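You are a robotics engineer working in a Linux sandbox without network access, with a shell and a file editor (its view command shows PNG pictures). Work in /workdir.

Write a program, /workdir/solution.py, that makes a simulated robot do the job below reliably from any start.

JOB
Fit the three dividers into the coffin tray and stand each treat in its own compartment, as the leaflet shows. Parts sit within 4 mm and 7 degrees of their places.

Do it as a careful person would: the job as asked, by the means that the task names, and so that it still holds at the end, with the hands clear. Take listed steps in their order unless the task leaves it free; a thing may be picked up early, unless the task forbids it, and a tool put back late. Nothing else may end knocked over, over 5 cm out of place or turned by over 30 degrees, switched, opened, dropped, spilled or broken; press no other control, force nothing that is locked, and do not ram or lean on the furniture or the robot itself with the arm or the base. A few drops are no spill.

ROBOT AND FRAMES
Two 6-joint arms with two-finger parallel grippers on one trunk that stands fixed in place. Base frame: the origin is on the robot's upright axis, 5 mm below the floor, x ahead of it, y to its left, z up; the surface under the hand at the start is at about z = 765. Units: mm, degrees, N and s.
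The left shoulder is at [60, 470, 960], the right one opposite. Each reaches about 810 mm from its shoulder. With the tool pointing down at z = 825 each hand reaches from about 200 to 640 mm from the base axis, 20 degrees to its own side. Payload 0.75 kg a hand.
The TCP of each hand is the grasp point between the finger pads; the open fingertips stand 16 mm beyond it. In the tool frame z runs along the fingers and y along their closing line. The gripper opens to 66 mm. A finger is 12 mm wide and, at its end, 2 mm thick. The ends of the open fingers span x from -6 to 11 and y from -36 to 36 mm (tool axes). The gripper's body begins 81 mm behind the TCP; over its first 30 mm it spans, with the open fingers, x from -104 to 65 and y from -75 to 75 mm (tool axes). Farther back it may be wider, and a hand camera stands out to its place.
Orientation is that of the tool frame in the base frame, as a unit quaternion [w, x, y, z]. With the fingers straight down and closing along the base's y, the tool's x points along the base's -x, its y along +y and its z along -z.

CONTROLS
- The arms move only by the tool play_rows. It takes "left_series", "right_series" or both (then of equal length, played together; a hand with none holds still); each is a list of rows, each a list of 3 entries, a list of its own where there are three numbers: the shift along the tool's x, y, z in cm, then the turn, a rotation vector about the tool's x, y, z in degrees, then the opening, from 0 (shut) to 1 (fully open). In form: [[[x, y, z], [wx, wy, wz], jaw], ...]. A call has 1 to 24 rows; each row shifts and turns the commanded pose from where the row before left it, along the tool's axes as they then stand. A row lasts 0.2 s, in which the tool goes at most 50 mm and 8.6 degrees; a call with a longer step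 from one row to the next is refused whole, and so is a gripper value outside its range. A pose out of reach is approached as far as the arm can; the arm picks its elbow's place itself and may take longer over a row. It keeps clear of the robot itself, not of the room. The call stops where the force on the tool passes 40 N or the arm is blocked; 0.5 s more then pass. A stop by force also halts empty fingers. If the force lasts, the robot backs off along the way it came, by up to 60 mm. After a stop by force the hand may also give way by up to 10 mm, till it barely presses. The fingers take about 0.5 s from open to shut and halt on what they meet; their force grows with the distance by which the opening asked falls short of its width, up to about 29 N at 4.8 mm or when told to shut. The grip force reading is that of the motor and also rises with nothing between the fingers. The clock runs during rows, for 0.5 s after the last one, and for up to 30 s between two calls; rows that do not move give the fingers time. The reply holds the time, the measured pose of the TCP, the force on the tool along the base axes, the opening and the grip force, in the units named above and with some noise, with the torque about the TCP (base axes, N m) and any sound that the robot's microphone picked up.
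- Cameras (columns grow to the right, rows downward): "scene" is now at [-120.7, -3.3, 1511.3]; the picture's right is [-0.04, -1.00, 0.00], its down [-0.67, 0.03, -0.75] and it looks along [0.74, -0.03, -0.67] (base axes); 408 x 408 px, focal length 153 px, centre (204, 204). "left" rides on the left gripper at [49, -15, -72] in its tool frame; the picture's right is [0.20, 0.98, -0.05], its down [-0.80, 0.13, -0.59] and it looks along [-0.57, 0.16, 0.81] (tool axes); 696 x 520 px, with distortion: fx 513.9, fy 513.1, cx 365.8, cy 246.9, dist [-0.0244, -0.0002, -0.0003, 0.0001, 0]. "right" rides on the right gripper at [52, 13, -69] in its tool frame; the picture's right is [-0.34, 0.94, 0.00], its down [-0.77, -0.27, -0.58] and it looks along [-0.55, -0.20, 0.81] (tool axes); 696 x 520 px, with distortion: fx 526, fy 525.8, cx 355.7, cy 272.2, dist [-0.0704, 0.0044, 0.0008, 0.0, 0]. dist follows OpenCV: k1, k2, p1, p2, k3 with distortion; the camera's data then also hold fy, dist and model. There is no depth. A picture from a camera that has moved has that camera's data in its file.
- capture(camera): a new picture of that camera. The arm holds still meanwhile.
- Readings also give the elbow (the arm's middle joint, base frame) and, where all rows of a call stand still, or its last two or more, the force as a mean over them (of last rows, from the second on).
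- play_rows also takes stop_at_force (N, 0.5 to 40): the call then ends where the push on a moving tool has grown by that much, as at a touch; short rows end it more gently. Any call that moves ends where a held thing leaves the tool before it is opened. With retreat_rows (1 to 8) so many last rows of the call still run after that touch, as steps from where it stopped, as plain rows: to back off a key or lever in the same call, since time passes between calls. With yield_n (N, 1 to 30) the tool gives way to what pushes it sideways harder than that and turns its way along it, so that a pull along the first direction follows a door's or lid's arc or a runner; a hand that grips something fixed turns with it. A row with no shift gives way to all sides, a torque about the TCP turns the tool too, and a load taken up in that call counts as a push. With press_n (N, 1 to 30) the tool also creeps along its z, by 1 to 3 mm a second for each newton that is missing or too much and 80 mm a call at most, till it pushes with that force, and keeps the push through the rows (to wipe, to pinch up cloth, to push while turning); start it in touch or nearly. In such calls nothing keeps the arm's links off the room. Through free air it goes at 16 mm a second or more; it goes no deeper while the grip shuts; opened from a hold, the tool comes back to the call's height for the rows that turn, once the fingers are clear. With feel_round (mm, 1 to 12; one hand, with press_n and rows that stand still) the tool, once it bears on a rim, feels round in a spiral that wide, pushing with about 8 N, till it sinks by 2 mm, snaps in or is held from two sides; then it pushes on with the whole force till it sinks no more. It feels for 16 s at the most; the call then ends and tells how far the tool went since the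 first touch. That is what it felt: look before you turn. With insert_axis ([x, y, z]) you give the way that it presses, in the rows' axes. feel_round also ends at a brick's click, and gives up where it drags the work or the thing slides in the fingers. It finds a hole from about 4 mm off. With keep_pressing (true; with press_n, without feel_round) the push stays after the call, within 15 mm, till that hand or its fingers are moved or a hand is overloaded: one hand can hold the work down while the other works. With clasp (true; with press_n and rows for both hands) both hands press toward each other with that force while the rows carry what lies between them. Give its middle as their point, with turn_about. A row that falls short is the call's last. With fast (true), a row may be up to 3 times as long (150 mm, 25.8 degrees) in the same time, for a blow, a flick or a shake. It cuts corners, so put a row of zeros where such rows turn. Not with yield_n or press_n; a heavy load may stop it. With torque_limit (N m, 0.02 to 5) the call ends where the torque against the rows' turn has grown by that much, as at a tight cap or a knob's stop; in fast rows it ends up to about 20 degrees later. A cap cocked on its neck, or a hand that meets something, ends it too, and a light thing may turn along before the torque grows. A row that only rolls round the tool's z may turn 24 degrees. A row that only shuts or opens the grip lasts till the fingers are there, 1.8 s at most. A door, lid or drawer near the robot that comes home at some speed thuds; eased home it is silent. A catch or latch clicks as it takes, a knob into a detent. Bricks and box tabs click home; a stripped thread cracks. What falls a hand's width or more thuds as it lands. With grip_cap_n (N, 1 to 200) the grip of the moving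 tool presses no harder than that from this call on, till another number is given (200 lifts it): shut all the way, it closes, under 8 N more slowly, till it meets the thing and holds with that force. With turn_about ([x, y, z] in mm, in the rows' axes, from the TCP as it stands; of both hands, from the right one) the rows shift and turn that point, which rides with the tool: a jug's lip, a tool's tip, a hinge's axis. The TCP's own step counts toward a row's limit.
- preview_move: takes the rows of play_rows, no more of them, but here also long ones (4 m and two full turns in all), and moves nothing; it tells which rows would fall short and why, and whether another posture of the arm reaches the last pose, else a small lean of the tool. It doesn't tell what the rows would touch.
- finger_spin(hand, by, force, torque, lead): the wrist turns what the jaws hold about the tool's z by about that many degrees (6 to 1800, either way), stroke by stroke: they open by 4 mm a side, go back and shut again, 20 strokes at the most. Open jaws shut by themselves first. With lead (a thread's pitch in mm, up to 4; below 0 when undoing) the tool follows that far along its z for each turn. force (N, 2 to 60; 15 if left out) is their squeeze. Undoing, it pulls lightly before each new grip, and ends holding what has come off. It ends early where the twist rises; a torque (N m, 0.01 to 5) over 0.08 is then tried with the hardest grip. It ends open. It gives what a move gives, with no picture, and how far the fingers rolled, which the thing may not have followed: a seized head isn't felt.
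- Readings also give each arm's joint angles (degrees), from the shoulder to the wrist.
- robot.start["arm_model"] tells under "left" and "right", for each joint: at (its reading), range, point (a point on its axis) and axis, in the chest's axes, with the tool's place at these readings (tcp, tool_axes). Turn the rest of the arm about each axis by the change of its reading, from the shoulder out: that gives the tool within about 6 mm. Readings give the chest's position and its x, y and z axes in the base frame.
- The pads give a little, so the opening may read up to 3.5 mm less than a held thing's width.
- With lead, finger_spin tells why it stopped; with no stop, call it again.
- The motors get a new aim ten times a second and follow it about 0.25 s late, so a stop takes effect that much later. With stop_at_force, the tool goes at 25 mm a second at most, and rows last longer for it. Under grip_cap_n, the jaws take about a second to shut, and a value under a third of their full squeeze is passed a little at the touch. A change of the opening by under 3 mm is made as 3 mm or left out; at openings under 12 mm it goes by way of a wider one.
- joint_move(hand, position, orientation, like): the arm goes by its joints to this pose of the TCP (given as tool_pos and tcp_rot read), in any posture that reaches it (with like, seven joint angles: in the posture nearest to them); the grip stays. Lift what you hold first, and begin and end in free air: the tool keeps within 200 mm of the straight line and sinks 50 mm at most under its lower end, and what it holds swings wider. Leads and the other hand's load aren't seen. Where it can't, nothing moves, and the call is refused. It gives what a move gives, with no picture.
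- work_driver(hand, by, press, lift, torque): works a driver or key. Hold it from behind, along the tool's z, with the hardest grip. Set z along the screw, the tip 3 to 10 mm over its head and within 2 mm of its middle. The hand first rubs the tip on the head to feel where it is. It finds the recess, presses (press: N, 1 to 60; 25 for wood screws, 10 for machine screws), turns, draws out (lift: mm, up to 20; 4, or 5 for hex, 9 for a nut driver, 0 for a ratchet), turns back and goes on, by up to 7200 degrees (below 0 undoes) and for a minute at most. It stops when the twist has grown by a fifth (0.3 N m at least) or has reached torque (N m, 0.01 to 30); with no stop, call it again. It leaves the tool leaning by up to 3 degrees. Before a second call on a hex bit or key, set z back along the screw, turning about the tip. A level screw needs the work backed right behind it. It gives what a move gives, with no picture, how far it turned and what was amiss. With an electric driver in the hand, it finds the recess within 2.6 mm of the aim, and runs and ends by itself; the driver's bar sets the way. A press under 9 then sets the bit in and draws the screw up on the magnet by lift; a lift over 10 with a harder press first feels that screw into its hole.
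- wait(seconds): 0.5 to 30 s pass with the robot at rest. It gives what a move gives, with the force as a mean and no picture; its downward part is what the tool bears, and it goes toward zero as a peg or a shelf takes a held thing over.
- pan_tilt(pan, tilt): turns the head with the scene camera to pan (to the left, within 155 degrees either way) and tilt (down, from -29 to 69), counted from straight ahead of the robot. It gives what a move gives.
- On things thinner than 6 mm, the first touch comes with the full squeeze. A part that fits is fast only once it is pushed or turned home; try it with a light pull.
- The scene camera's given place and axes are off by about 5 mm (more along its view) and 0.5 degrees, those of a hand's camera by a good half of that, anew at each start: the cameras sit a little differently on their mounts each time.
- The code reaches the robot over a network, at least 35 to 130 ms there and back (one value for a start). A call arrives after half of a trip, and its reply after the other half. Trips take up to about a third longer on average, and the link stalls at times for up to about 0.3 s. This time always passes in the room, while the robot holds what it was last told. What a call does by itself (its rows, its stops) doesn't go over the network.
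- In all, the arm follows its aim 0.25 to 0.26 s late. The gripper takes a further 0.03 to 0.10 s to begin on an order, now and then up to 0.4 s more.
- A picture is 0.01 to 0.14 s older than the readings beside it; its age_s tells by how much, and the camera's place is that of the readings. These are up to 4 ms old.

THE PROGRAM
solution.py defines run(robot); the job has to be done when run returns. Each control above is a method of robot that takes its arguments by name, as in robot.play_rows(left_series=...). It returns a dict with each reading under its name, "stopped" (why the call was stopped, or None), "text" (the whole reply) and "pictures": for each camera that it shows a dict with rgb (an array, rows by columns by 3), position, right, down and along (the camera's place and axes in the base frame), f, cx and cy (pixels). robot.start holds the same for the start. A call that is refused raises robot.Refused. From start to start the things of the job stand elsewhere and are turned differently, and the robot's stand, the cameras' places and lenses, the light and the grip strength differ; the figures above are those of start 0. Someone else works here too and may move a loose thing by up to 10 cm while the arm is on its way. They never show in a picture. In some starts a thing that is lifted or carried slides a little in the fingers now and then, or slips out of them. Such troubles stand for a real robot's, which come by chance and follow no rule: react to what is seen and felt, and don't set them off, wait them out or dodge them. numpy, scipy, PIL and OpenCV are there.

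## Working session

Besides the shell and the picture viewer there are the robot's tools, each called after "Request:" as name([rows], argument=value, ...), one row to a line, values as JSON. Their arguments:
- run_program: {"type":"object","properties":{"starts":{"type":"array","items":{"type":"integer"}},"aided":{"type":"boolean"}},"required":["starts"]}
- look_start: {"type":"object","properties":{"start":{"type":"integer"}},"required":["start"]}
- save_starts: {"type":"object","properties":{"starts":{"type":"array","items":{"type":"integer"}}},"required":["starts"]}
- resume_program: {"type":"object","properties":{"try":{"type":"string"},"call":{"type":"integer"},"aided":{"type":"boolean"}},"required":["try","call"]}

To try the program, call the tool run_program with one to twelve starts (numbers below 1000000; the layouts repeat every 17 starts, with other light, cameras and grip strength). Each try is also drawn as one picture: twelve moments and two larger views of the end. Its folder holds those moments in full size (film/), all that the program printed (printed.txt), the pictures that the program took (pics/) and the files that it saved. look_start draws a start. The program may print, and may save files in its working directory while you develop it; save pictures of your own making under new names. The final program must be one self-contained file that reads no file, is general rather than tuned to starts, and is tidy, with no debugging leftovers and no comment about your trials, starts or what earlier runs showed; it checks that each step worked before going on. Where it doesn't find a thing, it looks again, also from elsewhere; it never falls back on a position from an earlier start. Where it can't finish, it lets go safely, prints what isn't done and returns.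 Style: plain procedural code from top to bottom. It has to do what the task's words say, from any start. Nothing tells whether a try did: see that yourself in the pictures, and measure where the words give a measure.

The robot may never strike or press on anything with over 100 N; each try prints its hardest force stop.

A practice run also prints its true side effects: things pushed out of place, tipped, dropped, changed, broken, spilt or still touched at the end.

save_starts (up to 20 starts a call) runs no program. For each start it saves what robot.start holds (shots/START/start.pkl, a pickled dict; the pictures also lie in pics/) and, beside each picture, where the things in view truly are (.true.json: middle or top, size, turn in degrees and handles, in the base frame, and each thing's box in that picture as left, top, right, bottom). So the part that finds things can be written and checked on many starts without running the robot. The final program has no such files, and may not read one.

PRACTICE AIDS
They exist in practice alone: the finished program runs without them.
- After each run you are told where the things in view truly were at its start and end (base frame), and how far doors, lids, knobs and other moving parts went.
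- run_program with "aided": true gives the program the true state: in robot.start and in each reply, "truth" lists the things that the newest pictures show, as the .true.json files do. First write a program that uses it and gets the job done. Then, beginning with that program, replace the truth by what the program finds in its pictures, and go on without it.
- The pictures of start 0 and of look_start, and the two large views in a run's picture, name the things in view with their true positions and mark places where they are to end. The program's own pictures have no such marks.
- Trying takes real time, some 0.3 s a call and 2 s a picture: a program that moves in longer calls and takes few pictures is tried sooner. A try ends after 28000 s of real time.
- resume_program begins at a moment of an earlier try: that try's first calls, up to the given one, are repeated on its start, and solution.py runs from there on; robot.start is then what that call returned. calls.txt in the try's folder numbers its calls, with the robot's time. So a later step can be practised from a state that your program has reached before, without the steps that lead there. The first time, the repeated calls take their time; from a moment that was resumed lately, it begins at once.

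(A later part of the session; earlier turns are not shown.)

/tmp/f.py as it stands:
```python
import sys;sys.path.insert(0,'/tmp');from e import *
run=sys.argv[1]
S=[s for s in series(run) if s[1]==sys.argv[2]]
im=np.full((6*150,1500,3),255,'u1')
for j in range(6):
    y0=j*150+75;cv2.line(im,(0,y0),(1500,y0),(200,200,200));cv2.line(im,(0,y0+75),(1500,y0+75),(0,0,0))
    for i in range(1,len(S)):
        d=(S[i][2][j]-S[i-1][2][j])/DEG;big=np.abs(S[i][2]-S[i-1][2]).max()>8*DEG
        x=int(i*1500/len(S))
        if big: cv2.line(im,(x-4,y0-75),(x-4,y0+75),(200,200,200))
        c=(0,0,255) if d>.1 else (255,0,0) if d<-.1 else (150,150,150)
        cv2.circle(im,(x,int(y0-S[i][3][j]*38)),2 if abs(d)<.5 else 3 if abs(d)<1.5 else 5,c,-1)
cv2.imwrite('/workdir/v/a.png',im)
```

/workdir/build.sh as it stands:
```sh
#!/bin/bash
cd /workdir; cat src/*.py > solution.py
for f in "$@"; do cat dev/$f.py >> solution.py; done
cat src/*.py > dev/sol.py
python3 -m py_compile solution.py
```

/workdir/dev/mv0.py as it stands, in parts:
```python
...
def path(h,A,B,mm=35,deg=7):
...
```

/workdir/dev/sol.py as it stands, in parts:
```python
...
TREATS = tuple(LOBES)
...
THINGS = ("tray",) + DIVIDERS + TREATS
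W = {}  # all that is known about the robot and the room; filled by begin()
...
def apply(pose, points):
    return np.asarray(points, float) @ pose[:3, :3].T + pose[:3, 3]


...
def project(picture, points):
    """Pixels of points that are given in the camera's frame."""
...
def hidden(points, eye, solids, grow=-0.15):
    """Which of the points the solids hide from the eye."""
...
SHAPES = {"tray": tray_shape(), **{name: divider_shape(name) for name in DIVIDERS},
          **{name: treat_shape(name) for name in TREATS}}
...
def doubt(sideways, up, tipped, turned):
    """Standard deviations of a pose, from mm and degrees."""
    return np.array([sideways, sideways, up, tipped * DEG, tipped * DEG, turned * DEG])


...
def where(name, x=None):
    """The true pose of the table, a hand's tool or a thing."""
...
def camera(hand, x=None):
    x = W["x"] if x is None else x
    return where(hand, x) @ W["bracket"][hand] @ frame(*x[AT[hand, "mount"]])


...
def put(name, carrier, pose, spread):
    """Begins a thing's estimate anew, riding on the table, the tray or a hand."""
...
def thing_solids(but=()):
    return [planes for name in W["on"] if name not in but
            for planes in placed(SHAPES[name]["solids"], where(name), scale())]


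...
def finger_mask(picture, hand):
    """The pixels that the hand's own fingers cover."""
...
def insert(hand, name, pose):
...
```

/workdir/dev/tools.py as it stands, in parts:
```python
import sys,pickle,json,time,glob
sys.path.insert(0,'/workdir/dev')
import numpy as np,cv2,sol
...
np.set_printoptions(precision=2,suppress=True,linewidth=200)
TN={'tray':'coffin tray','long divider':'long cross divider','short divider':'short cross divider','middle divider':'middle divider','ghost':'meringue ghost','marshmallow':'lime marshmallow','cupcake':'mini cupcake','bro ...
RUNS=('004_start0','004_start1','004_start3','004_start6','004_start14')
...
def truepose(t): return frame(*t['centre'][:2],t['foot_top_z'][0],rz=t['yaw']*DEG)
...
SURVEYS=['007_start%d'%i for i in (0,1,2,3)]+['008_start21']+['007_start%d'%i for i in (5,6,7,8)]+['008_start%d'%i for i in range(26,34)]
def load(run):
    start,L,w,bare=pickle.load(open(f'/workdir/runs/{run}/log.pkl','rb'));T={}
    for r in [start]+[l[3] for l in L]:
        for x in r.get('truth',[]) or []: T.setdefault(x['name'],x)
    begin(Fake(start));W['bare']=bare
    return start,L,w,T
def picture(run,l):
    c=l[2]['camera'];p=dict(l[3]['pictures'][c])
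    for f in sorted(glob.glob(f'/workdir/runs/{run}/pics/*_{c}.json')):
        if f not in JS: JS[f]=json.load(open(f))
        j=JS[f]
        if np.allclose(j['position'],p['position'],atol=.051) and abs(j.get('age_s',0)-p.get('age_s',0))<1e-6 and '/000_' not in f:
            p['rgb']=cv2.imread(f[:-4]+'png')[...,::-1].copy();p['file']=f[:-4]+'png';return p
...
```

View /workdir/v/a.png

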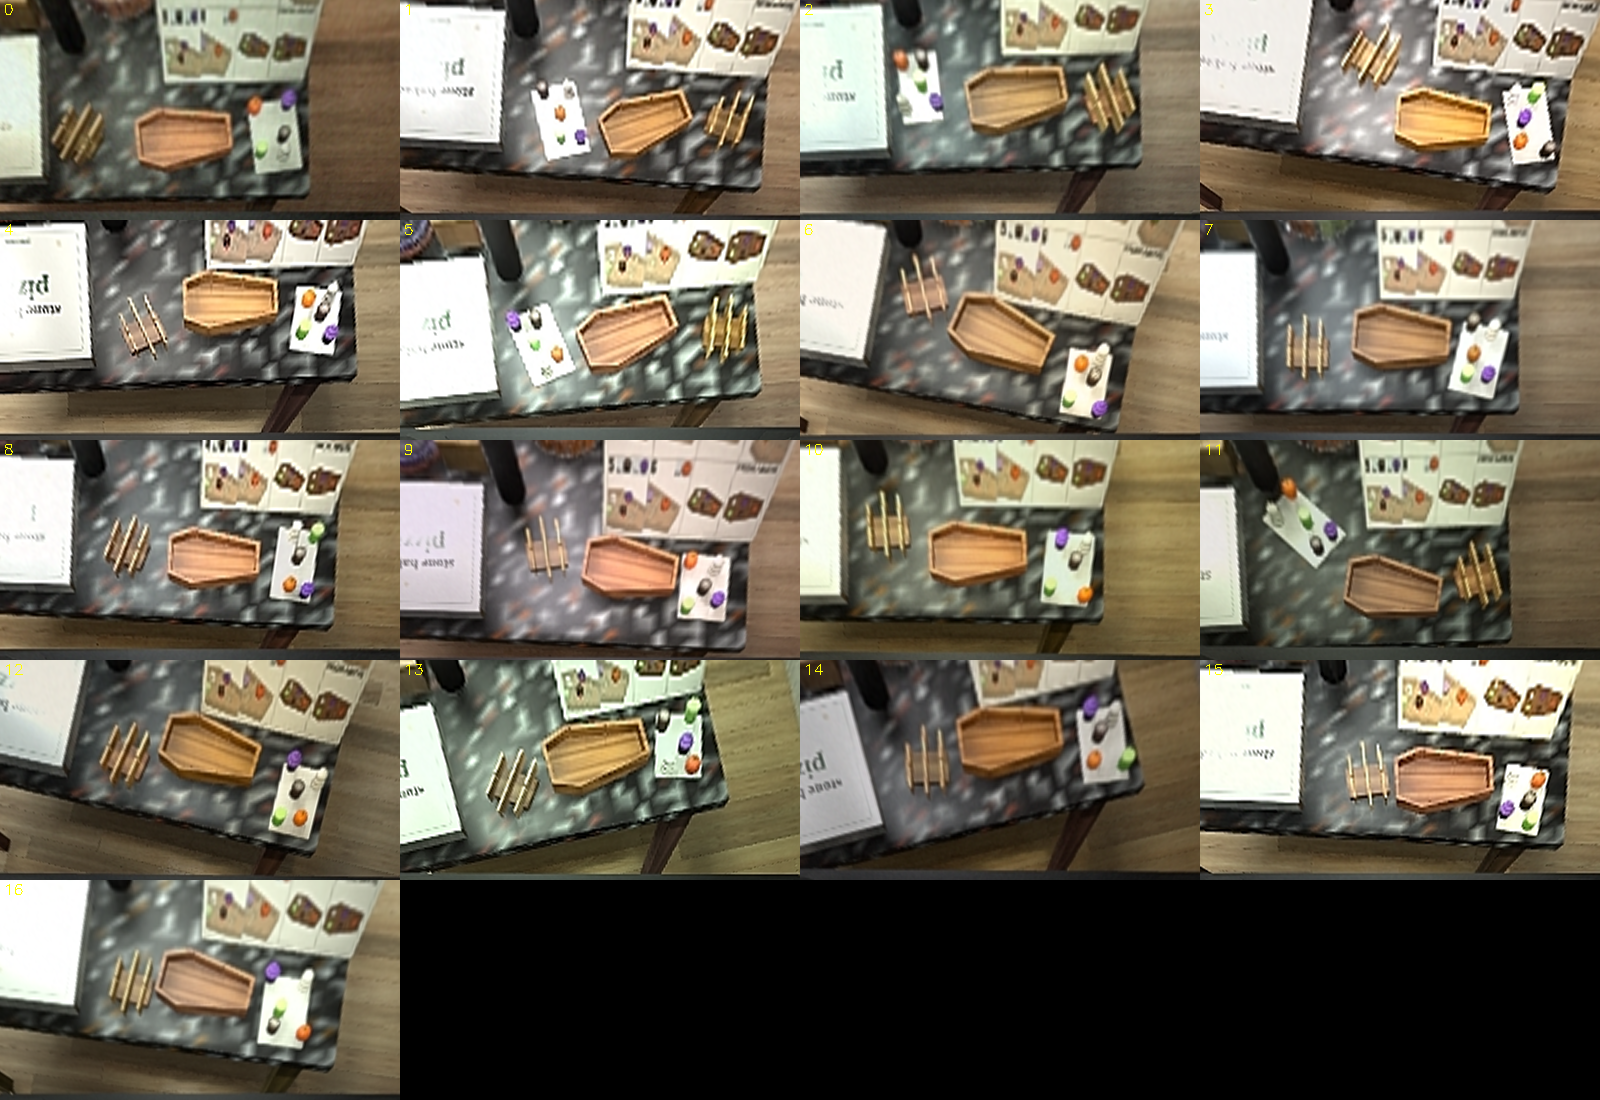

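```bash
cd /workdir && ./build.sh && cat > /tmp/c.py <<'E'
import sys;sys.path.insert(0,'/workdir/dev')
from tools import *
def tints(rgb):
    light=np.log(cv2.GaussianBlur(np.asarray(rgb,'f4'),(0,0),1.5)+12)
    tint=light[...,[0,2]]-light[...,1:2]
    s=tint[(light.min(2)>3.9)&(light.max(2)<5.55)][::7];c=np.zeros(2)
    for r in (.25,.2,.15,.1,.1,.07,.07): c=np.median(s[norm(s-c,axis=1)<r],0)
    return np.dstack([tint-c,light.mean(2)]),c
C={};WB=[]
for run in SURVEYS:
    start,L,w,T=load(run)
    for l in L:
        if l[1]!='capture' or l[2]['camera']=='scene': continue
        h=l[2]['camera'];p=picture(run,l);W.update(w);W['q']=l[4]['q'];F,c=tints(p['rgb']);WB.append(c);m=finger_mask(p,h)
        for n in THINGS[1:]: put(n,'table',where('tray')@inv(truepose(T['coffin tray']))@truepose(T[TN[n]]),doubt(0,0,0,0))
        for n in THINGS[1:]:
            pt=apply(where(n),[[0,0,1.3*SHAPES[n]['middle'][2]]] if n in TREATS else [[25,0,22]]);pc=apply(inv(camera(h)),pt)
            if norm(pc)>350 or hidden(pt,camera(h)[:3,3],thing_solids([n]),3)[0]: continue
            u,v=project(p,pc)[0].astype(int)
            if 10<u<686 and 10<v<510 and not m[v,u]: C.setdefault(n,[]).append(np.median(F[v-4:v+5,u-4:u+5].reshape(-1,3),0))
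for n,c in C.items(): print(n,len(c),*np.percentile(c,[2,50,98],axis=0).T)
print(np.percentile(WB,[0,50,100],axis=0).T)
E
python3 /tmp/c.py
```

```text
long divider 51 [-0.01  0.28  0.36] [-0.69 -0.42 -0.19] [3.98 4.62 5.49]
short divider 49 [0.1  0.28 0.51] [-0.83 -0.45 -0.22] [3.9  4.55 5.35]
middle divider 49 [-0.    0.28  0.53] [-0.73 -0.41 -0.23] [3.81 4.54 5.48]
marshmallow 45 [-0.28 -0.16 -0.  ] [-0.66 -0.45 -0.19] [4.49 5.18 5.43]
ghost 43 [-0.01  0.01  0.06] [-0.1  -0.04  0.01] [4.52 5.29 5.57]
brownie 45 [0.07 0.18 0.27] [-0.21 -0.06  0.  ] [3.64 4.41 4.9 ]
cupcake 44 [0.3  0.37 0.47] [0.57 0.72 0.87] [4.   4.76 5.12]
pumpkin 43 [0.23 0.53 0.88] [-1.93 -0.92 -0.33] [4.17 4.7  5.01]
[[-0.09 -0.01  0.15]
 [-0.25 -0.04  0.05]]
```

```bash
cd /workdir && cat build.sh && wc -l src/*.py dev/*.py && cat src/00_head.py src/10_geometry.py src/20_shapes.py
```

```text
#!/bin/bash
cd /workdir; cat src/*.py > solution.py
for f in "$@"; do cat dev/$f.py >> solution.py; done
cat src/*.py > dev/sol.py
python3 -m py_compile solution.py
    60 src/00_head.py
   121 src/10_geometry.py
   146 src/20_shapes.py
   111 src/30_estimate.py
   203 src/40_vision.py
     4 src/50_find.py
   158 src/60_motion.py
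   138 src/65_travel.py
   103 src/70_plan.py
   151 src/80_job.py
    26 dev/aided.py
    33 dev/base0.py
    20 dev/cal0.py
    19 dev/gather.py
    48 dev/hooks.py
    12 dev/instest.py
    20 dev/kin0.py
    12 dev/mont.py
    29 dev/mv0.py
    19 dev/ortho.py
     8 dev/plot.py
    20 dev/show.py
  1195 dev/sol.py
    47 dev/tools.py
   146 dev/vis0.py
  2849 total
"""Fits three dividers into the coffin tray and stands a treat in each compartment.

The scene camera gives a rough map. The hand cameras match the edges of known shapes, and one
Kalman filter keeps the places of the things together with the errors of arms and cameras.
Lengths are mm and angles radians, unless a name or a comment says degrees.
"""
from itertools import product

import cv2
import numpy as np
from numpy.linalg import inv, norm
from scipy.spatial import ConvexHull
from scipy.spatial.transform import Rotation

DEG = np.pi / 180
HANDS = ("left", "right")
OTHER = {"left": "right", "right": "left"}
FULL_GAP = 66.0
TOOL_DOWN = np.diag([-1.0, 1.0, -1.0])
PAD = np.array([2.7, 0.0, 11.0])  # middle of the finger pads in the tool frame

# Shapes at nominal size; their common scale is measured. A thing's frame is in the middle of its
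# foot. The tray's x runs from its head to its foot, a divider's x along its length.
TRAY_OUTLINE = np.array([[-134.5, -54.6], [-64.9, -82.1], [134.5, -46.1],
                         [134.5, 46.1], [-64.9, 82.1], [-134.5, 54.6]])
WALL, FLOOR, RIM = 9.7, 9.05, 32.25
SLOT_WIDTH = 6.0
SLOT_END = {"long divider": 74.4, "short divider": 57.7}
HALF_LENGTH = {"long divider": 73.5, "short divider": 56.9, "middle divider": 86.0}
THICKNESS, HEIGHT = 4.95, 29.6
DIVIDERS = tuple(HALF_LENGTH)

# A treat is a stack of convex lobes, each a profile of (radius, height) turned about z.
LOBES = {
    "marshmallow": [[(13.5, 0), (15.3, 1), (16, 3), (16.7, 29), (16.6, 33), (15.6, 35), (13.5, 35.9)]],
    "ghost": [[(15, 0), (17.2, 2), (18, 5.5), (17.3, 9.5), (15.3, 13)],
              [(15, 14), (16, 17), (16.3, 20), (15.7, 23), (14, 26)],
              [(13.6, 27), (14.3, 31), (14.1, 35), (12.6, 39), (9.5, 42), (5, 44.5)],
              [(5, 44), (1.2, 49.8)]],
    "brownie": [[(15, 0), (16.5, 1), (17, 3), (18.1, 25), (17.7, 27.5), (16, 29.2), (10, 29.8)]],
    "cupcake": [[(14.5, 0), (15.2, 1), (18, 21)],
                [(17, 21), (18.7, 24.5), (17.5, 27.5), (12.8, 35), (6, 44), (2.5, 46.8)]],
    "pumpkin": [[(10, 0), (14.5, 2.5), (17.7, 8), (19.1, 15), (18.8, 21), (16.8, 27), (13, 31.3), (8, 33)],
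                [(3.1, 32.5), (2.5, 39.8)]],
}
TREATS = tuple(LOBES)
ROUGHNESS = {"marshmallow": 0.4, "ghost": 0.4, "brownie": 0.4, "cupcake": 0.9, "pumpkin": 0.6}
GRIP_WIDTH = {"marshmallow": 33, "ghost": 30, "brownie": 36, "cupcake": 37, "pumpkin": 39}
GRIP_HEIGHT = {"marshmallow": 24, "ghost": 29, "brownie": 21, "cupcake": 23, "pumpkin": 18}

# The leaflet: its steps, and each part's x, y and turn in the tray's frame.
STEPS = (("long divider", "short divider"), ("middle divider",),
         ("ghost", "marshmallow"), ("cupcake", "brownie"), ("pumpkin",))
PLACES = {"long divider": (-51.8, 0, 90 * DEG), "short divider": (39.9, 0, 90 * DEG),
          "middle divider": (-35.8, 0, 0), "ghost": (-86.4, 29.6, 0),
          "marshmallow": (-86.4, -29.6, 0), "cupcake": (-4.9, 30.6, 0),
          "brownie": (-4.9, -30.6, 0), "pumpkin": (84.2, 0, 0)}
THINGS = ("tray",) + DIVIDERS + TREATS

W = {}  # all that is known about the robot and the room; filled by begin()


# ---------------------------------------------------------------- geometry

def frame(x=0.0, y=0.0, z=0.0, rx=0.0, ry=0.0, rz=0.0):
    """A 4 x 4 pose from a shift and a rotation vector."""
    pose = np.eye(4)
    pose[:3, :3] = cv2.Rodrigues(np.array([rx, ry, rz], float))[0]
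    pose[:3, 3] = x, y, z
    return pose


def unframe(pose):
    return np.r_[pose[:3, 3], Rotation.from_matrix(pose[:3, :3]).as_rotvec()]


def apply(pose, points):
    return np.asarray(points, float) @ pose[:3, :3].T + pose[:3, 3]


def wrap(angle):
    return (angle + np.pi) % (2 * np.pi) - np.pi


def heading(pose):
    return np.arctan2(pose[1, 0], pose[0, 0])


def tilt(pose):
    return np.arccos(np.clip(pose[2, 2], -1, 1))


def tool_pose(position, azimuth, lean):
    """Fingers down, then leaning so that they point toward the azimuth."""
    pose = frame(*position, rz=azimuth) @ frame(ry=-lean)
    pose[:3, :3] = pose[:3, :3] @ TOOL_DOWN
    return pose


def project(picture, points):
    """Pixels of points that are given in the camera's frame."""
    depth = np.maximum(points[..., 2], 1)
    x = np.clip(points[..., 0] / depth, -1.5, 1.5)
    y = np.clip(points[..., 1] / depth, -1.5, 1.5)
    k1, k2, p1, p2, k3 = (float(k) for k in picture.get("dist", np.zeros(5)))
    r = x * x + y * y
    gain = 1 + r * (k1 + r * (k2 + r * k3))
    u = picture["f"] * (x * gain + 2 * p1 * x * y + p2 * (r + 2 * x * x))
    v = picture.get("fy", picture["f"]) * (y * gain + p1 * (r + 2 * y * y) + 2 * p2 * x * y)
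    return np.stack([u + picture["cx"] - 0.5, v + picture["cy"] - 0.5], -1)


def given_camera(picture):
    pose = frame(*picture["position"])
    axes = np.array([picture["right"], picture["down"], picture["along"]]).T
    pose[:3, :3] = Rotation.from_matrix(axes).as_matrix()
    return pose


def box(xs, ys, zs):
    return np.array([[x, y, z] for x in xs for y in ys for z in zs], float)


def solid(points):
    """The bounding planes of the convex hull of the points."""
    return np.unique(ConvexHull(points).equations.round(5), axis=0)


def placed(solids, pose, size=1.0):
    back = inv(pose)
    return [planes * [1, 1, 1, size] @ back for planes in solids]


def hidden(points, eye, solids, grow=-0.15):
    """Which of the points the solids hide from the eye."""
    covered = np.zeros(len(points), bool)
    for planes in solids:
        rate = (eye - points) @ planes[:, :3].T
        rate[np.abs(rate) < 1e-9] = 1e-9
        cross = (grow - planes[:, 3] - points @ planes[:, :3].T) / rate
        enter = np.where(rate < 0, cross, 0).max(1).clip(0)
        covered |= enter < np.where(rate > 0, cross, 1).min(1).clip(None, 1)
    return covered


def gaps(points, solids):
    """Each point's distance from the nearest solid, below zero inside it."""
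    if not solids:
        return np.full(len(points), 1e3)
    planes = np.vstack(solids)
    starts = np.cumsum([0] + [len(s) for s in solids[:-1]])
    return np.maximum.reduceat(planes[:, :3] @ points.T + planes[:, 3:], starts).min(0)


# ---------------------------------------------------------------- kinematics

def forward(hand, q):
    ahead, up, forearm, wrist = W["links"]
    return (frame(*W["shoulder"][hand], rz=q[0]) @ frame(ry=q[1]) @ frame(ahead, 0, up, ry=q[2])
            @ frame(z=forearm, rz=q[3]) @ frame(ry=q[4]) @ frame(z=wrist, rz=q[5]))


def inverse(hand, pose):
    """Joint angles with the elbow up; out of reach, those of the stretched arm."""
    ahead, up, forearm, wrist = W["links"]
    upper, crook = np.hypot(ahead, up), np.arctan2(ahead, up)
    to = pose[:3, 3] - wrist * pose[:3, 2] - W["shoulder"][hand]
    far = np.clip(norm(to), 50, upper + forearm - 1e-6)
    waist = np.arctan2(to[1], to[0])
    inner = np.arccos((upper ** 2 + far ** 2 - forearm ** 2) / (2 * upper * far))
    shoulder = np.arctan2(norm(to[:2]), to[2]) - inner - crook
    elbow = np.arccos((far ** 2 - upper ** 2 - forearm ** 2) / (2 * upper * forearm)) + crook
    rest = frame(ry=-shoulder - elbow) @ frame(rz=-waist) @ pose
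    return np.array([waist, shoulder, elbow, np.arctan2(rest[1, 2], rest[0, 2]), tilt(rest),
                     np.arctan2(rest[2, 1], -rest[2, 0])])


def joint_room(hand, pose):
    """Degrees that the tightest joint has to spare at this pose, below zero out of reach."""
    q = inverse(hand, pose) / DEG
    return min((q - [-120, -40, 19, -110, 12, -166]).min(), ([120, 69, 150, 110, 122, 166] - q).min())


# ---------------------------------------------------------------- shapes

def sample_edges(segments, density=3.0):
    """Points along the segments, with their directions and their segments' numbers."""
    points, directions, numbers = [], [], []
    for number, (a, b) in enumerate(np.array(segments, float)):
        length = norm(b - a)
        count = max(2, int(density * np.sqrt(length)))
        points.append(a + np.outer(np.arange(1, count + 1) / (count + 1), b - a))
        directions.append(np.tile((b - a) / length, (count, 1)))
        numbers += [number] * count
    return np.vstack(points), np.vstack(directions), np.array(numbers)


def tray_shape():
    outer = TRAY_OUTLINE
    along = np.roll(outer, -1, 0) - outer
    inward = np.c_[-along[:, 1], along[:, 0]] / norm(along, axis=1)[:, None]
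    inner = np.array([outer[i] + np.linalg.solve([inward[i - 1], inward[i]], [WALL, WALL])
                      for i in range(6)])
    segments, solids = [], [solid([[*p, z] for p in outer for z in (0, FLOOR)])]
    for i in range(6):
        for ring, z in ((outer, 0), (outer, RIM), (inner, RIM), (inner, FLOOR)):
            segments.append(([*ring[i - 1], z], [*ring[i], z]))
        segments.append(([*outer[i], 0], [*outer[i], RIM]))
        wall = (outer[i - 1], outer[i], inner[i - 1], inner[i])
        solids.append(solid([[*p, z] for p in wall for z in (0, RIM)]))
    for name, end in SLOT_END.items():
        cheeks = PLACES[name][0] + np.array([-0.5, 0.5]) * SLOT_WIDTH
        for side in (-1, 1):
            segments.append([[x, side * end, RIM] for x in cheeks])
            for x in cheeks:
                y = side * np.interp(x, inner[[4, 3], 0], inner[[4, 3], 1])
                segments += [([x, y, RIM], [x, side * end, RIM]), ([x, y, RIM], [x, y, FLOOR])]
    edges = sample_edges(segments)
    return {"edges": edges, "solids": solids, "cloud": edges[0][::6], "middle": np.array([0, 0, RIM / 2])}


def divider_shape(name):
    half, side, bevel, depth = HALF_LENGTH[name], THICKNESS / 2, 1.5, 15.4
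    cut = SLOT_WIDTH / 2
    notch = [(-cut - bevel, 0), (-cut, bevel), (-cut, depth), (cut, depth), (cut, bevel), (cut + bevel, 0)]
    below, above = [], [(-x, HEIGHT - z) for x, z in notch]
    if name == "middle divider":
        below = [(PLACES[cross][0] - PLACES[name][0] + x, z) for cross in SLOT_END for x, z in notch]
        above = []
    outline = ([(-half, bevel), (bevel - half, 0)] + below
               + [(half - bevel, 0), (half, bevel), (half, HEIGHT)] + above + [(-half, HEIGHT)])
    segments = []
    for (x, z), (x2, z2) in zip(outline, outline[1:] + outline[:1]):
        if np.hypot(x2 - x, z2 - z) > 3:
            segments += [([x, y, z], [x2, y, z2]) for y in (-side, side)]
        if z == HEIGHT:
            segments.append(([x, -side, z], [x, side, z]))
    return {"edges": sample_edges(segments),
            "solids": [solid(box((-half, half), (-side, side), (0, HEIGHT)))],
            "cloud": box(np.linspace(-half, half, 15), (0,), (0, HEIGHT / 2, HEIGHT)),
            "middle": np.array([0, 0, HEIGHT / 2])}


def revolve(profile, count):
    turn = np.arange(count) * 2 * np.pi / count
    return np.array([[r * np.cos(a), r * np.sin(a), z] for r, z in profile for a in turn])


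def treat_shape(name):
    profile = [point for lobe in LOBES[name] for point in lobe]
    return {"lobes": [revolve(lobe, 60) for lobe in LOBES[name]],
            "solids": [solid(revolve(profile, 10))], "cloud": revolve(profile, 8),
            "middle": np.array([0, 0, profile[-1][1] / 2])}


def silhouette(lobes, eye):
    """Points, directions and arc numbers of a treat's outline as seen from the eye."""
    sight = -eye / norm(eye)
    across = np.linalg.svd(sight[None])[2][1:]

    def flat(points):
        return (1000 * (points - eye) @ across.T / ((points - eye) @ sight)[:, None]).astype("f4")

    rings = [lobe[cv2.convexHull(flat(lobe), returnPoints=False)[:, 0]] for lobe in lobes]
    points, directions = [], []
    for ring in rings:
        loop = np.vstack([ring, ring[:1]])
        way = np.r_[0, np.cumsum(norm(np.diff(flat(loop), axis=0), axis=1))] * norm(eye) / 1000
        marks = np.arange(0.5, way[-1], 1.2)
        on = np.stack([np.interp(marks, way, c) for c in loop.T], -1)
        along = np.diff(loop, axis=0)[np.searchsorted(way, marks) - 1]
        others = [flat(other) for other in rings if other is not ring]
        free = [all(cv2.pointPolygonTest(o, p.tolist(), False) < 0 for o in others) for p in flat(on)]
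        points.append(on[free])
        directions.append((along / norm(along, axis=1)[:, None])[free])
    points = np.vstack(points)
    return points, np.vstack(directions), np.arange(len(points)) // 15


def visible_edges(name, eye):
    shape = SHAPES[name]
    if name in TREATS:
        return silhouette(shape["lobes"], eye)
    seen = ~hidden(shape["edges"][0], eye, shape["solids"])
    return tuple(part[seen] for part in shape["edges"])


def fingertip_edges(gap):
    """The outline of the fingertips as their own hand's camera sees it."""
    lines = np.array([[(-2.16, 0.1, 16), (-10.64, 2.43, -8)], [(-2.16, 0.1, 16), (7.59, 0.1, 16)],
                      [(7.59, 2.62, 16), (12.52, 12.9, -8)]]) + [0, gap / 2, 0]
    return sample_edges(np.vstack([lines, lines * [1, -1, 1]]), 5.0)


def finger_section(gap, back):
    """Corners of one finger's cross-section, so far back from its tip."""
    flare = min(back, 58)
    return box((-3.5 - 0.36 * flare, 8.3 + 0.28 * flare),
               (gap / 2 + 0.08 * flare, gap / 2 + 2.5 + 0.37 * flare), (16 - back,))


def hand_parts(hand, gap):
    """Corners of the hand's convex parts: two fingers, camera, rail, housing and wrist."""
    finger = np.vstack([finger_section(gap, back) for back in (0, 58, 97)])
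    camera = apply(W["bracket"][hand], box((-11, 11), (-11, 11), (-22, 0)))
    return [finger, finger * [1, -1, 1], camera, box((-22, 22), (-75, 75), (-112, -81)),
            box((-106, -30), (-26, 26), (-160, -98)), box((-40, 36), (-36, 36), (-230, -112))]


def hand_shape(hand, gap):
    """The hand's solids, and points on its surface that are densest at the fingertips."""
    key = (hand, round(gap))
    if key not in W["hand shapes"]:
        parts = hand_parts(hand, gap)
        finger = np.vstack([finger_section(gap, back) for back in (0, 4, 8, 12, 16, 20, 25, 31, 38, 47, 58, 75)])
        finger = np.vstack([finger, (finger[1::4] + finger[3::4]) / 2])
        body = [np.unique(((p[:, None] + p) / 2).reshape(-1, 3).round(2), axis=0) for p in parts[2:]]
        W["hand shapes"][key] = [solid(p) for p in parts], np.vstack([finger, finger * [1, -1, 1]] + body)
    return W["hand shapes"][key]


def hand_solids(hand):
    return placed(hand_shape(hand, W["gap"][hand])[0], where(hand))


SHAPES = {"tray": tray_shape(), **{name: divider_shape(name) for name in DIVIDERS},
          **{name: treat_shape(name) for name in TREATS}}
```

```bash
cd /workdir && cat src/30_estimate.py src/40_vision.py
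```

```text
# ---------------------------------------------------------------- the estimate

# The filter's state: table height and scale, then six numbers for each of these.
BLOCKS = [(hand, part) for hand in HANDS for part in ("joints", "mount", "flex")] + list(THINGS)
AT = {block: slice(2 + 6 * i, 8 + 6 * i) for i, block in enumerate(BLOCKS)}
FLEX = np.array([0.8, 0.8, 0.8, 0.2 * DEG, 0.2 * DEG, 0.2 * DEG])


def doubt(sideways, up, tipped, turned):
    """Standard deviations of a pose, from mm and degrees."""
    return np.array([sideways, sideways, up, tipped * DEG, tipped * DEG, turned * DEG])


def loosen(block, spread):
    W["P"][AT[block], AT[block]] += np.diag(spread ** 2)


def scale():
    return W["x"][1]


def table_z():
    return W["x"][0]


def where(name, x=None):
    """The true pose of the table, a hand's tool or a thing."""
    x = W["x"] if x is None else x
    if name == "table":
        return frame(z=x[0])
    if name in HANDS:
        return forward(name, W["q"][name] + x[AT[name, "joints"]]) @ frame(*x[AT[name, "flex"]])
    return where(W["on"][name], x) @ W["base"][name] @ frame(*x[AT[name]])


def camera(hand, x=None):
    x = W["x"] if x is None else x
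    return where(hand, x) @ W["bracket"][hand] @ frame(*x[AT[hand, "mount"]])


def middle(name):
    return apply(where(name), SHAPES[name]["middle"] * scale())


def put(name, carrier, pose, spread):
    """Begins a thing's estimate anew, riding on the table, the tray or a hand."""
    W["base"][name] = inv(where(carrier)) @ pose
    W["on"][name] = carrier
    W["x"][AT[name]] = 0
    W["P"][AT[name], :] = 0
    W["P"][:, AT[name]] = 0
    loosen(name, spread)


def held_by(hand):
    return next((name for name, carrier in W["on"].items() if carrier == hand), None)


def thing_solids(but=()):
    return [planes for name in W["on"] if name not in but
            for planes in placed(SHAPES[name]["solids"], where(name), scale())]


def cloud(name):
    return apply(where(name), SHAPES[name]["cloud"] * scale())


def note_joints(hand, read_pose):
    """Takes a new reading; the farther the arm went, the less is known of how it flexes."""
    q = inverse(hand, read_pose)
    way = np.abs(q - W["q"][hand]).max()
    if way > 0.15 * DEG:
        keep = 0.93 * np.exp(-way / (40 * DEG))
        block = AT[hand, "flex"]
        W["x"][block] *= keep
        W["P"][block, :] *= keep
        W["P"][:, block] *= keep
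        loosen((hand, "flex"), FLEX * np.sqrt(1 - keep ** 2))
    W["q"][hand] = q


def expected(hand, name):
    """A nominal shape's pose before the hand's camera, and how it depends on the state."""
    def before_camera(x):
        pose = inv(camera(hand, x)) @ where(name, x)
        if name != hand:
            pose[:3, 3] /= x[1]
        return pose

    x = W["x"]
    pose = before_camera(x)
    back = inv(pose)
    slopes = np.zeros((6, len(x)))
    chain = (hand, name, W["on"].get(name))
    blocks = [AT[b] for b in BLOCKS if b in chain or b[0] in chain]
    for i in np.r_[tuple([slice(0, 2)] + blocks)]:
        nudged = x.copy()
        nudged[i] += 1e-5
        change = back @ before_camera(nudged)
        slopes[:, i] = np.r_[change[:3, 3], change[2, 1], change[0, 2], change[1, 0]] / 1e-5
    return pose, slopes


def fuse(slopes, prior, fit):
    """The Kalman update for a shape that was fitted under this prior."""
    cross = W["P"] @ slopes.T
    W["x"] += cross @ np.linalg.solve(prior, fit["shift"])
    W["P"] -= cross @ np.linalg.solve(np.eye(6) + fit["information"] @ prior, fit["information"]) @ cross.T
    W["P"] = (W["P"] + W["P"].T) / 2


# ---------------------------------------------------------------- matching edges

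RADII = (24, 12, 6, 3, 1.5)  # px by which the levels of the edge maps forgive a miss
UNSEEN = 90  # an edge map's value where the picture tells nothing
FIT_NOISE = np.diag(doubt(0.1, 0.1, 0.05, 0.05) ** 2)


def finger_mask(picture, hand):
    """The pixels that the hand's own fingers cover."""
    mask = np.zeros(picture["rgb"].shape[:2], "u1")
    share = np.linspace(0, 1, 30)[:, None, None, None]
    for finger in hand_parts(hand, W["gap"][hand])[:2]:
        corners = apply(inv(camera(hand)) @ where(hand), finger)
        points = (corners[:, None] * share + corners * (1 - share)).reshape(-1, 3)
        points = points[np.abs(points[:, :2]).max(1) < 1.45 * points[:, 2]]
        cv2.fillConvexPoly(mask, cv2.convexHull(project(picture, points).astype("i4")), 1)
    return cv2.dilate(mask, np.ones((11, 11), "u1")) > 0


def prepare(picture, hand):
    """A view: the picture with its gradients and, for twelve directions, maps of sharp edges."""
    image = cv2.GaussianBlur(np.log(np.asarray(picture["rgb"], "f4") + 40), (0, 0), 0.8)
    gx, gy = cv2.Scharr(image, -1, 1, 0) / 32, cv2.Scharr(image, -1, 0, 1) / 32
    mean = np.full((1, 3), 1 / 3, "f4")
    xx, xy, yy = (cv2.GaussianBlur(cv2.transform(g, mean), (0, 0), 0.7) for g in (gx * gx, gx * gy, gy * gy))
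    turns = [(float(np.cos(a)), float(np.sin(a))) for a in np.arange(12) * np.pi / 12]
    slope = [np.sqrt(np.maximum(xx * c * c + xy * 2 * c * s + yy * s * s, 0)) for c, s in turns]
    maps = np.zeros((len(RADII), 12) + xx.shape, "u1")
    for k in range(12):
        ground = np.maximum(cv2.GaussianBlur(slope[k], (0, 0), 3), 2 * slope[k - 6])
        ridge = np.maximum(slope[k] - ground - 0.002, 0)
        ridge = (255 * ridge / (ridge + 0.008)).astype("u1")
        for level, radius in enumerate(RADII):
            size = int(radius / 2) * 2 + 1
            maps[level, k] = cv2.blur(cv2.dilate(ridge, np.ones((size, size), "u1")), (size, size))
    return dict(picture, hand=hand, gx=gx, gy=gy, maps=maps, mask=finger_mask(picture, hand))


def pixel_index(view, uv):
    """Rows and columns of these pixels, and which of them show the room."""
    rows, columns = view["mask"].shape
    u, v = np.rint(uv[..., 0]).astype(int), np.rint(uv[..., 1]).astype(int)
    row, column = v.clip(4, rows - 5), u.clip(4, columns - 5)
    return row, column, (row == v) & (column == u) & ~view["mask"][row, column]


def edge_support(view, level, uv, normal):
    """From 0 to 1, how much of an edge with that normal lies at each pixel."""
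    row, column, shown = pixel_index(view, uv)
    direction = np.rint(np.arctan2(normal[..., 1], normal[..., 0]) * 12 / np.pi).astype(int) % 12
    return np.where(shown, view["maps"][level][direction, row, column], UNSEEN) / 255


def linearise(view, pose, points, directions):
    """Pixels and normals of edge points, and their motion along the normals with the pose."""
    uv = project(view, apply(pose, points))
    along = project(view, apply(pose, points + 0.1 * directions)) - uv
    normal = np.c_[-along[:, 1], along[:, 0]] / (norm(along, axis=1)[:, None] + 1e-9)
    moved = [project(view, apply(pose @ frame(*step), points)) - uv for step in 1e-4 * np.eye(6)]
    return uv, normal, np.stack([(m * normal).sum(1) for m in moved], -1) / 1e-4


def search(view, pose, prior, points, directions, finest):
    """The change of pose that lays the edges best on the picture's, by ever finer sampling."""
    uv, normal, motion = linearise(view, pose, points, directions)
    spread = np.sqrt(((motion @ prior) * motion).sum(1))
    size = np.array(view["mask"].shape[::-1])
    near = (np.abs(uv - size / 2) < size / 2 + spread[:, None]).all(1)
    keep = np.flatnonzero(near & ((spread > 10) | pixel_index(view, uv)[2]))
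    if len(keep) < 8:
        return np.zeros(6)
    keep = keep[::1 + len(keep) // 300]
    points, normal, motion = points[keep].astype("f4"), normal[keep], motion[keep]
    first = min(sum(radius > 1.2 * np.median(spread[keep]) for radius in RADII), finest - 1)
    firmness, random = inv(prior), W["random"]
    count = 3000 if first < 2 else 1000
    tries = random.standard_normal((count, 6)) @ np.linalg.cholesky(prior).T
    tries *= np.linspace(0, 1.6, count)[:, None]
    for level in np.repeat(np.arange(first, finest + 1), 3):
        turns = (pose[:3, :3] @ Rotation.from_rotvec(tries[:, 3:]).as_matrix()).astype("f4")
        seen = points @ turns.transpose(0, 2, 1) + apply(pose, tries[:, :3]).astype("f4")[:, None]
        score = edge_support(view, level, project(view, seen), normal).mean(1) * min(len(points), 150)
        best = tries[np.argsort(0.5 * ((tries @ firmness) * tries).sum(1) - score)[:40]]
        step = np.linalg.cholesky(inv(2 * firmness + motion.T @ motion * 6 / len(points) / RADII[level] ** 2))
        tries = np.vstack([best, np.repeat(best, 10, 0) + random.standard_normal((400, 6)) @ step.T])
    return best[0]


def nearest_edges(view, uv, normal, reach):
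    """How far along each normal the picture's edge lies, and how clear it is."""
    way = np.arange(-reach - 1, reach + 1.01, 0.5)
    along = np.c_[normal[:, 1], -normal[:, 0]]
    slope = 0
    for aside in (-1.5, 0, 1.5):
        at = ((uv + aside * along)[:, None] + way[:, None] * normal[:, None]).astype("f4")
        slope = slope + cv2.remap(view["gx"], at, None, cv2.INTER_CUBIC) * normal[:, None, :1]
        slope = slope + cv2.remap(view["gy"], at, None, cv2.INTER_CUBIC) * normal[:, None, 1:]
    slope = np.sqrt((slope ** 2).mean(2)) / 3
    way, before, here, after = way[2:-2], slope[:, 1:-3], slope[:, 2:-2], slope[:, 3:-1]
    merit = ((here >= before) & (here > after)) * here / (here + 0.02) * np.exp(-(way / reach) ** 2)
    pick = np.arange(len(uv)), merit.argmax(1)
    before, here, after = before[pick], here[pick], after[pick]
    fine = (0.25 * (before - after) / np.minimum(before - 2 * here + after, -1e-9)).clip(-0.5, 0.5)
    return way[pick[1]] + fine, (merit[pick] > 0) * here ** 2 / (here ** 2 + 0.015 ** 2)


def fit_edges(view, pose, prior, edges_from, roughness=0.0):
    """Fits a shape whose visible edges edges_from(pose) gives. None if too little is in view."""
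    slack = max(1.0, roughness * view["f"] / norm(pose[:3, 3]))
    points, directions, _ = edges_from(pose)
    if len(points) < 12:
        return None
    shift = search(view, pose, prior, points, directions, 4 if slack < 1.5 else 3)
    points, directions, numbers = edges_from(pose @ frame(*shift))
    firmness = inv(prior)
    for reach in np.array([4, 3, 2, 2]) * slack:
        uv, normal, motion = linearise(view, pose @ frame(*shift), points, directions)
        shown = pixel_index(view, uv)[2]
        if shown.sum() < 12:
            return None
        motion, edge = motion[shown], numbers[shown]
        offset, clear = nearest_edges(view, uv[shown], normal[shown], reach)
        step = np.zeros(6)
        for _ in range(4):
            weight = clear / (1 + ((offset - motion @ step) / (0.35 * reach)) ** 2) ** 2
            weight /= slack ** 2 * (0.4 ** 2 + 0.3 ** 2 * np.bincount(edge, weight)[edge])
            information = motion.T @ (motion * weight[:, None])
            step = np.linalg.solve(information + firmness, motion.T @ (weight * offset) - firmness @ shift)
        shift = unframe(frame(*shift) @ frame(*step))
    good = (np.abs(offset - motion @ step) < 1.2 * slack) & (clear > 0.25)
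    return {"shift": shift, "information": information, "quality": good.mean(), "good": good,
            "points": points[shown], "uv": uv[shown]}


def fit_thing(view, name, pose, prior, screens):
    """Fits a thing; screens are the solids that may hide it, in the camera's frame."""
    def edges_from(at):
        edges = visible_edges(name, inv(at)[:3, 3])
        seen = ~hidden(apply(at, edges[0]) * scale(), np.zeros(3), screens, -0.4)
        return tuple(part[seen] for part in edges)

    return fit_edges(view, pose, prior, edges_from, ROUGHNESS.get(name, 0.0))


def screens_for(view, name):
    other = OTHER[view["hand"]]
    return placed(thing_solids([name]) + hand_solids(other), inv(camera(view["hand"])))


def track(view, name):
    """Updates a thing from a view. True if it was seen, False if missed, None if out of sight."""
    pose, slopes = expected(view["hand"], name)
    screens = screens_for(view, name)
    own = slopes[:, AT[name]]
    if W["on"][name] in HANDS:
        astray = doubt(4, 5, 6, 0) if name in TREATS else np.array([6, 0.5, 5, 2 * DEG, 7 * DEG, DEG])
    else:
        astray = doubt(6, 0, 0, 0 if name in TREATS else 4)
    best = None
    for extra in (np.zeros(6), astray):
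        prior = slopes @ W["P"] @ slopes.T + own @ np.diag(extra ** 2) @ own.T + FIT_NOISE
        fit = fit_thing(view, name, pose, prior, screens)
        if fit and (best is None or fit["quality"] > best[0]["quality"] + 0.1 and len(fit["good"]) > 50):
            best = fit, prior, extra
        if best is None or len(best[0]["good"]) < 30:
            return None
        if best[0]["quality"] > 0.8:
            break
    fit, prior, extra = best
    if fit["quality"] < (0.7 if extra.any() else 0.6):
        return False if len(fit["good"]) > 60 else None
    loosen(name, extra)
    fuse(slopes, prior, fit)
    return True


def take(hand):
    picture = W["robot"].capture(camera=hand)["pictures"][hand]
    note_joints(hand, given_camera(picture) @ inv(W["bracket"][hand]))
    return prepare(picture, hand)


def look(hand, *names):
    """Takes a picture and updates the tray and the named things. The view tells which were seen."""
    view = take(hand)
    view["seen"] = {name: track(view, name) for name in dict.fromkeys(("tray",) + names) if name in W["on"]}
    view["camera"] = camera(hand)
    return view


def find_own_fingers(view):
    """Measures how the camera sits on its hand, by the open fingertips."""
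    hand = view["hand"]
    pose, slopes = expected(hand, hand)
    prior = slopes @ W["P"] @ slopes.T + np.diag(doubt(0.3, 0.4, 0.15, 0.15) ** 2)
    unmasked = dict(view, mask=np.zeros_like(view["mask"]))
    fit = fit_edges(unmasked, pose, prior, lambda _: fingertip_edges(FULL_GAP))
    if fit is None or fit["quality"] < 0.8:
        return False
    fuse(slopes, prior, fit)
    return True
```

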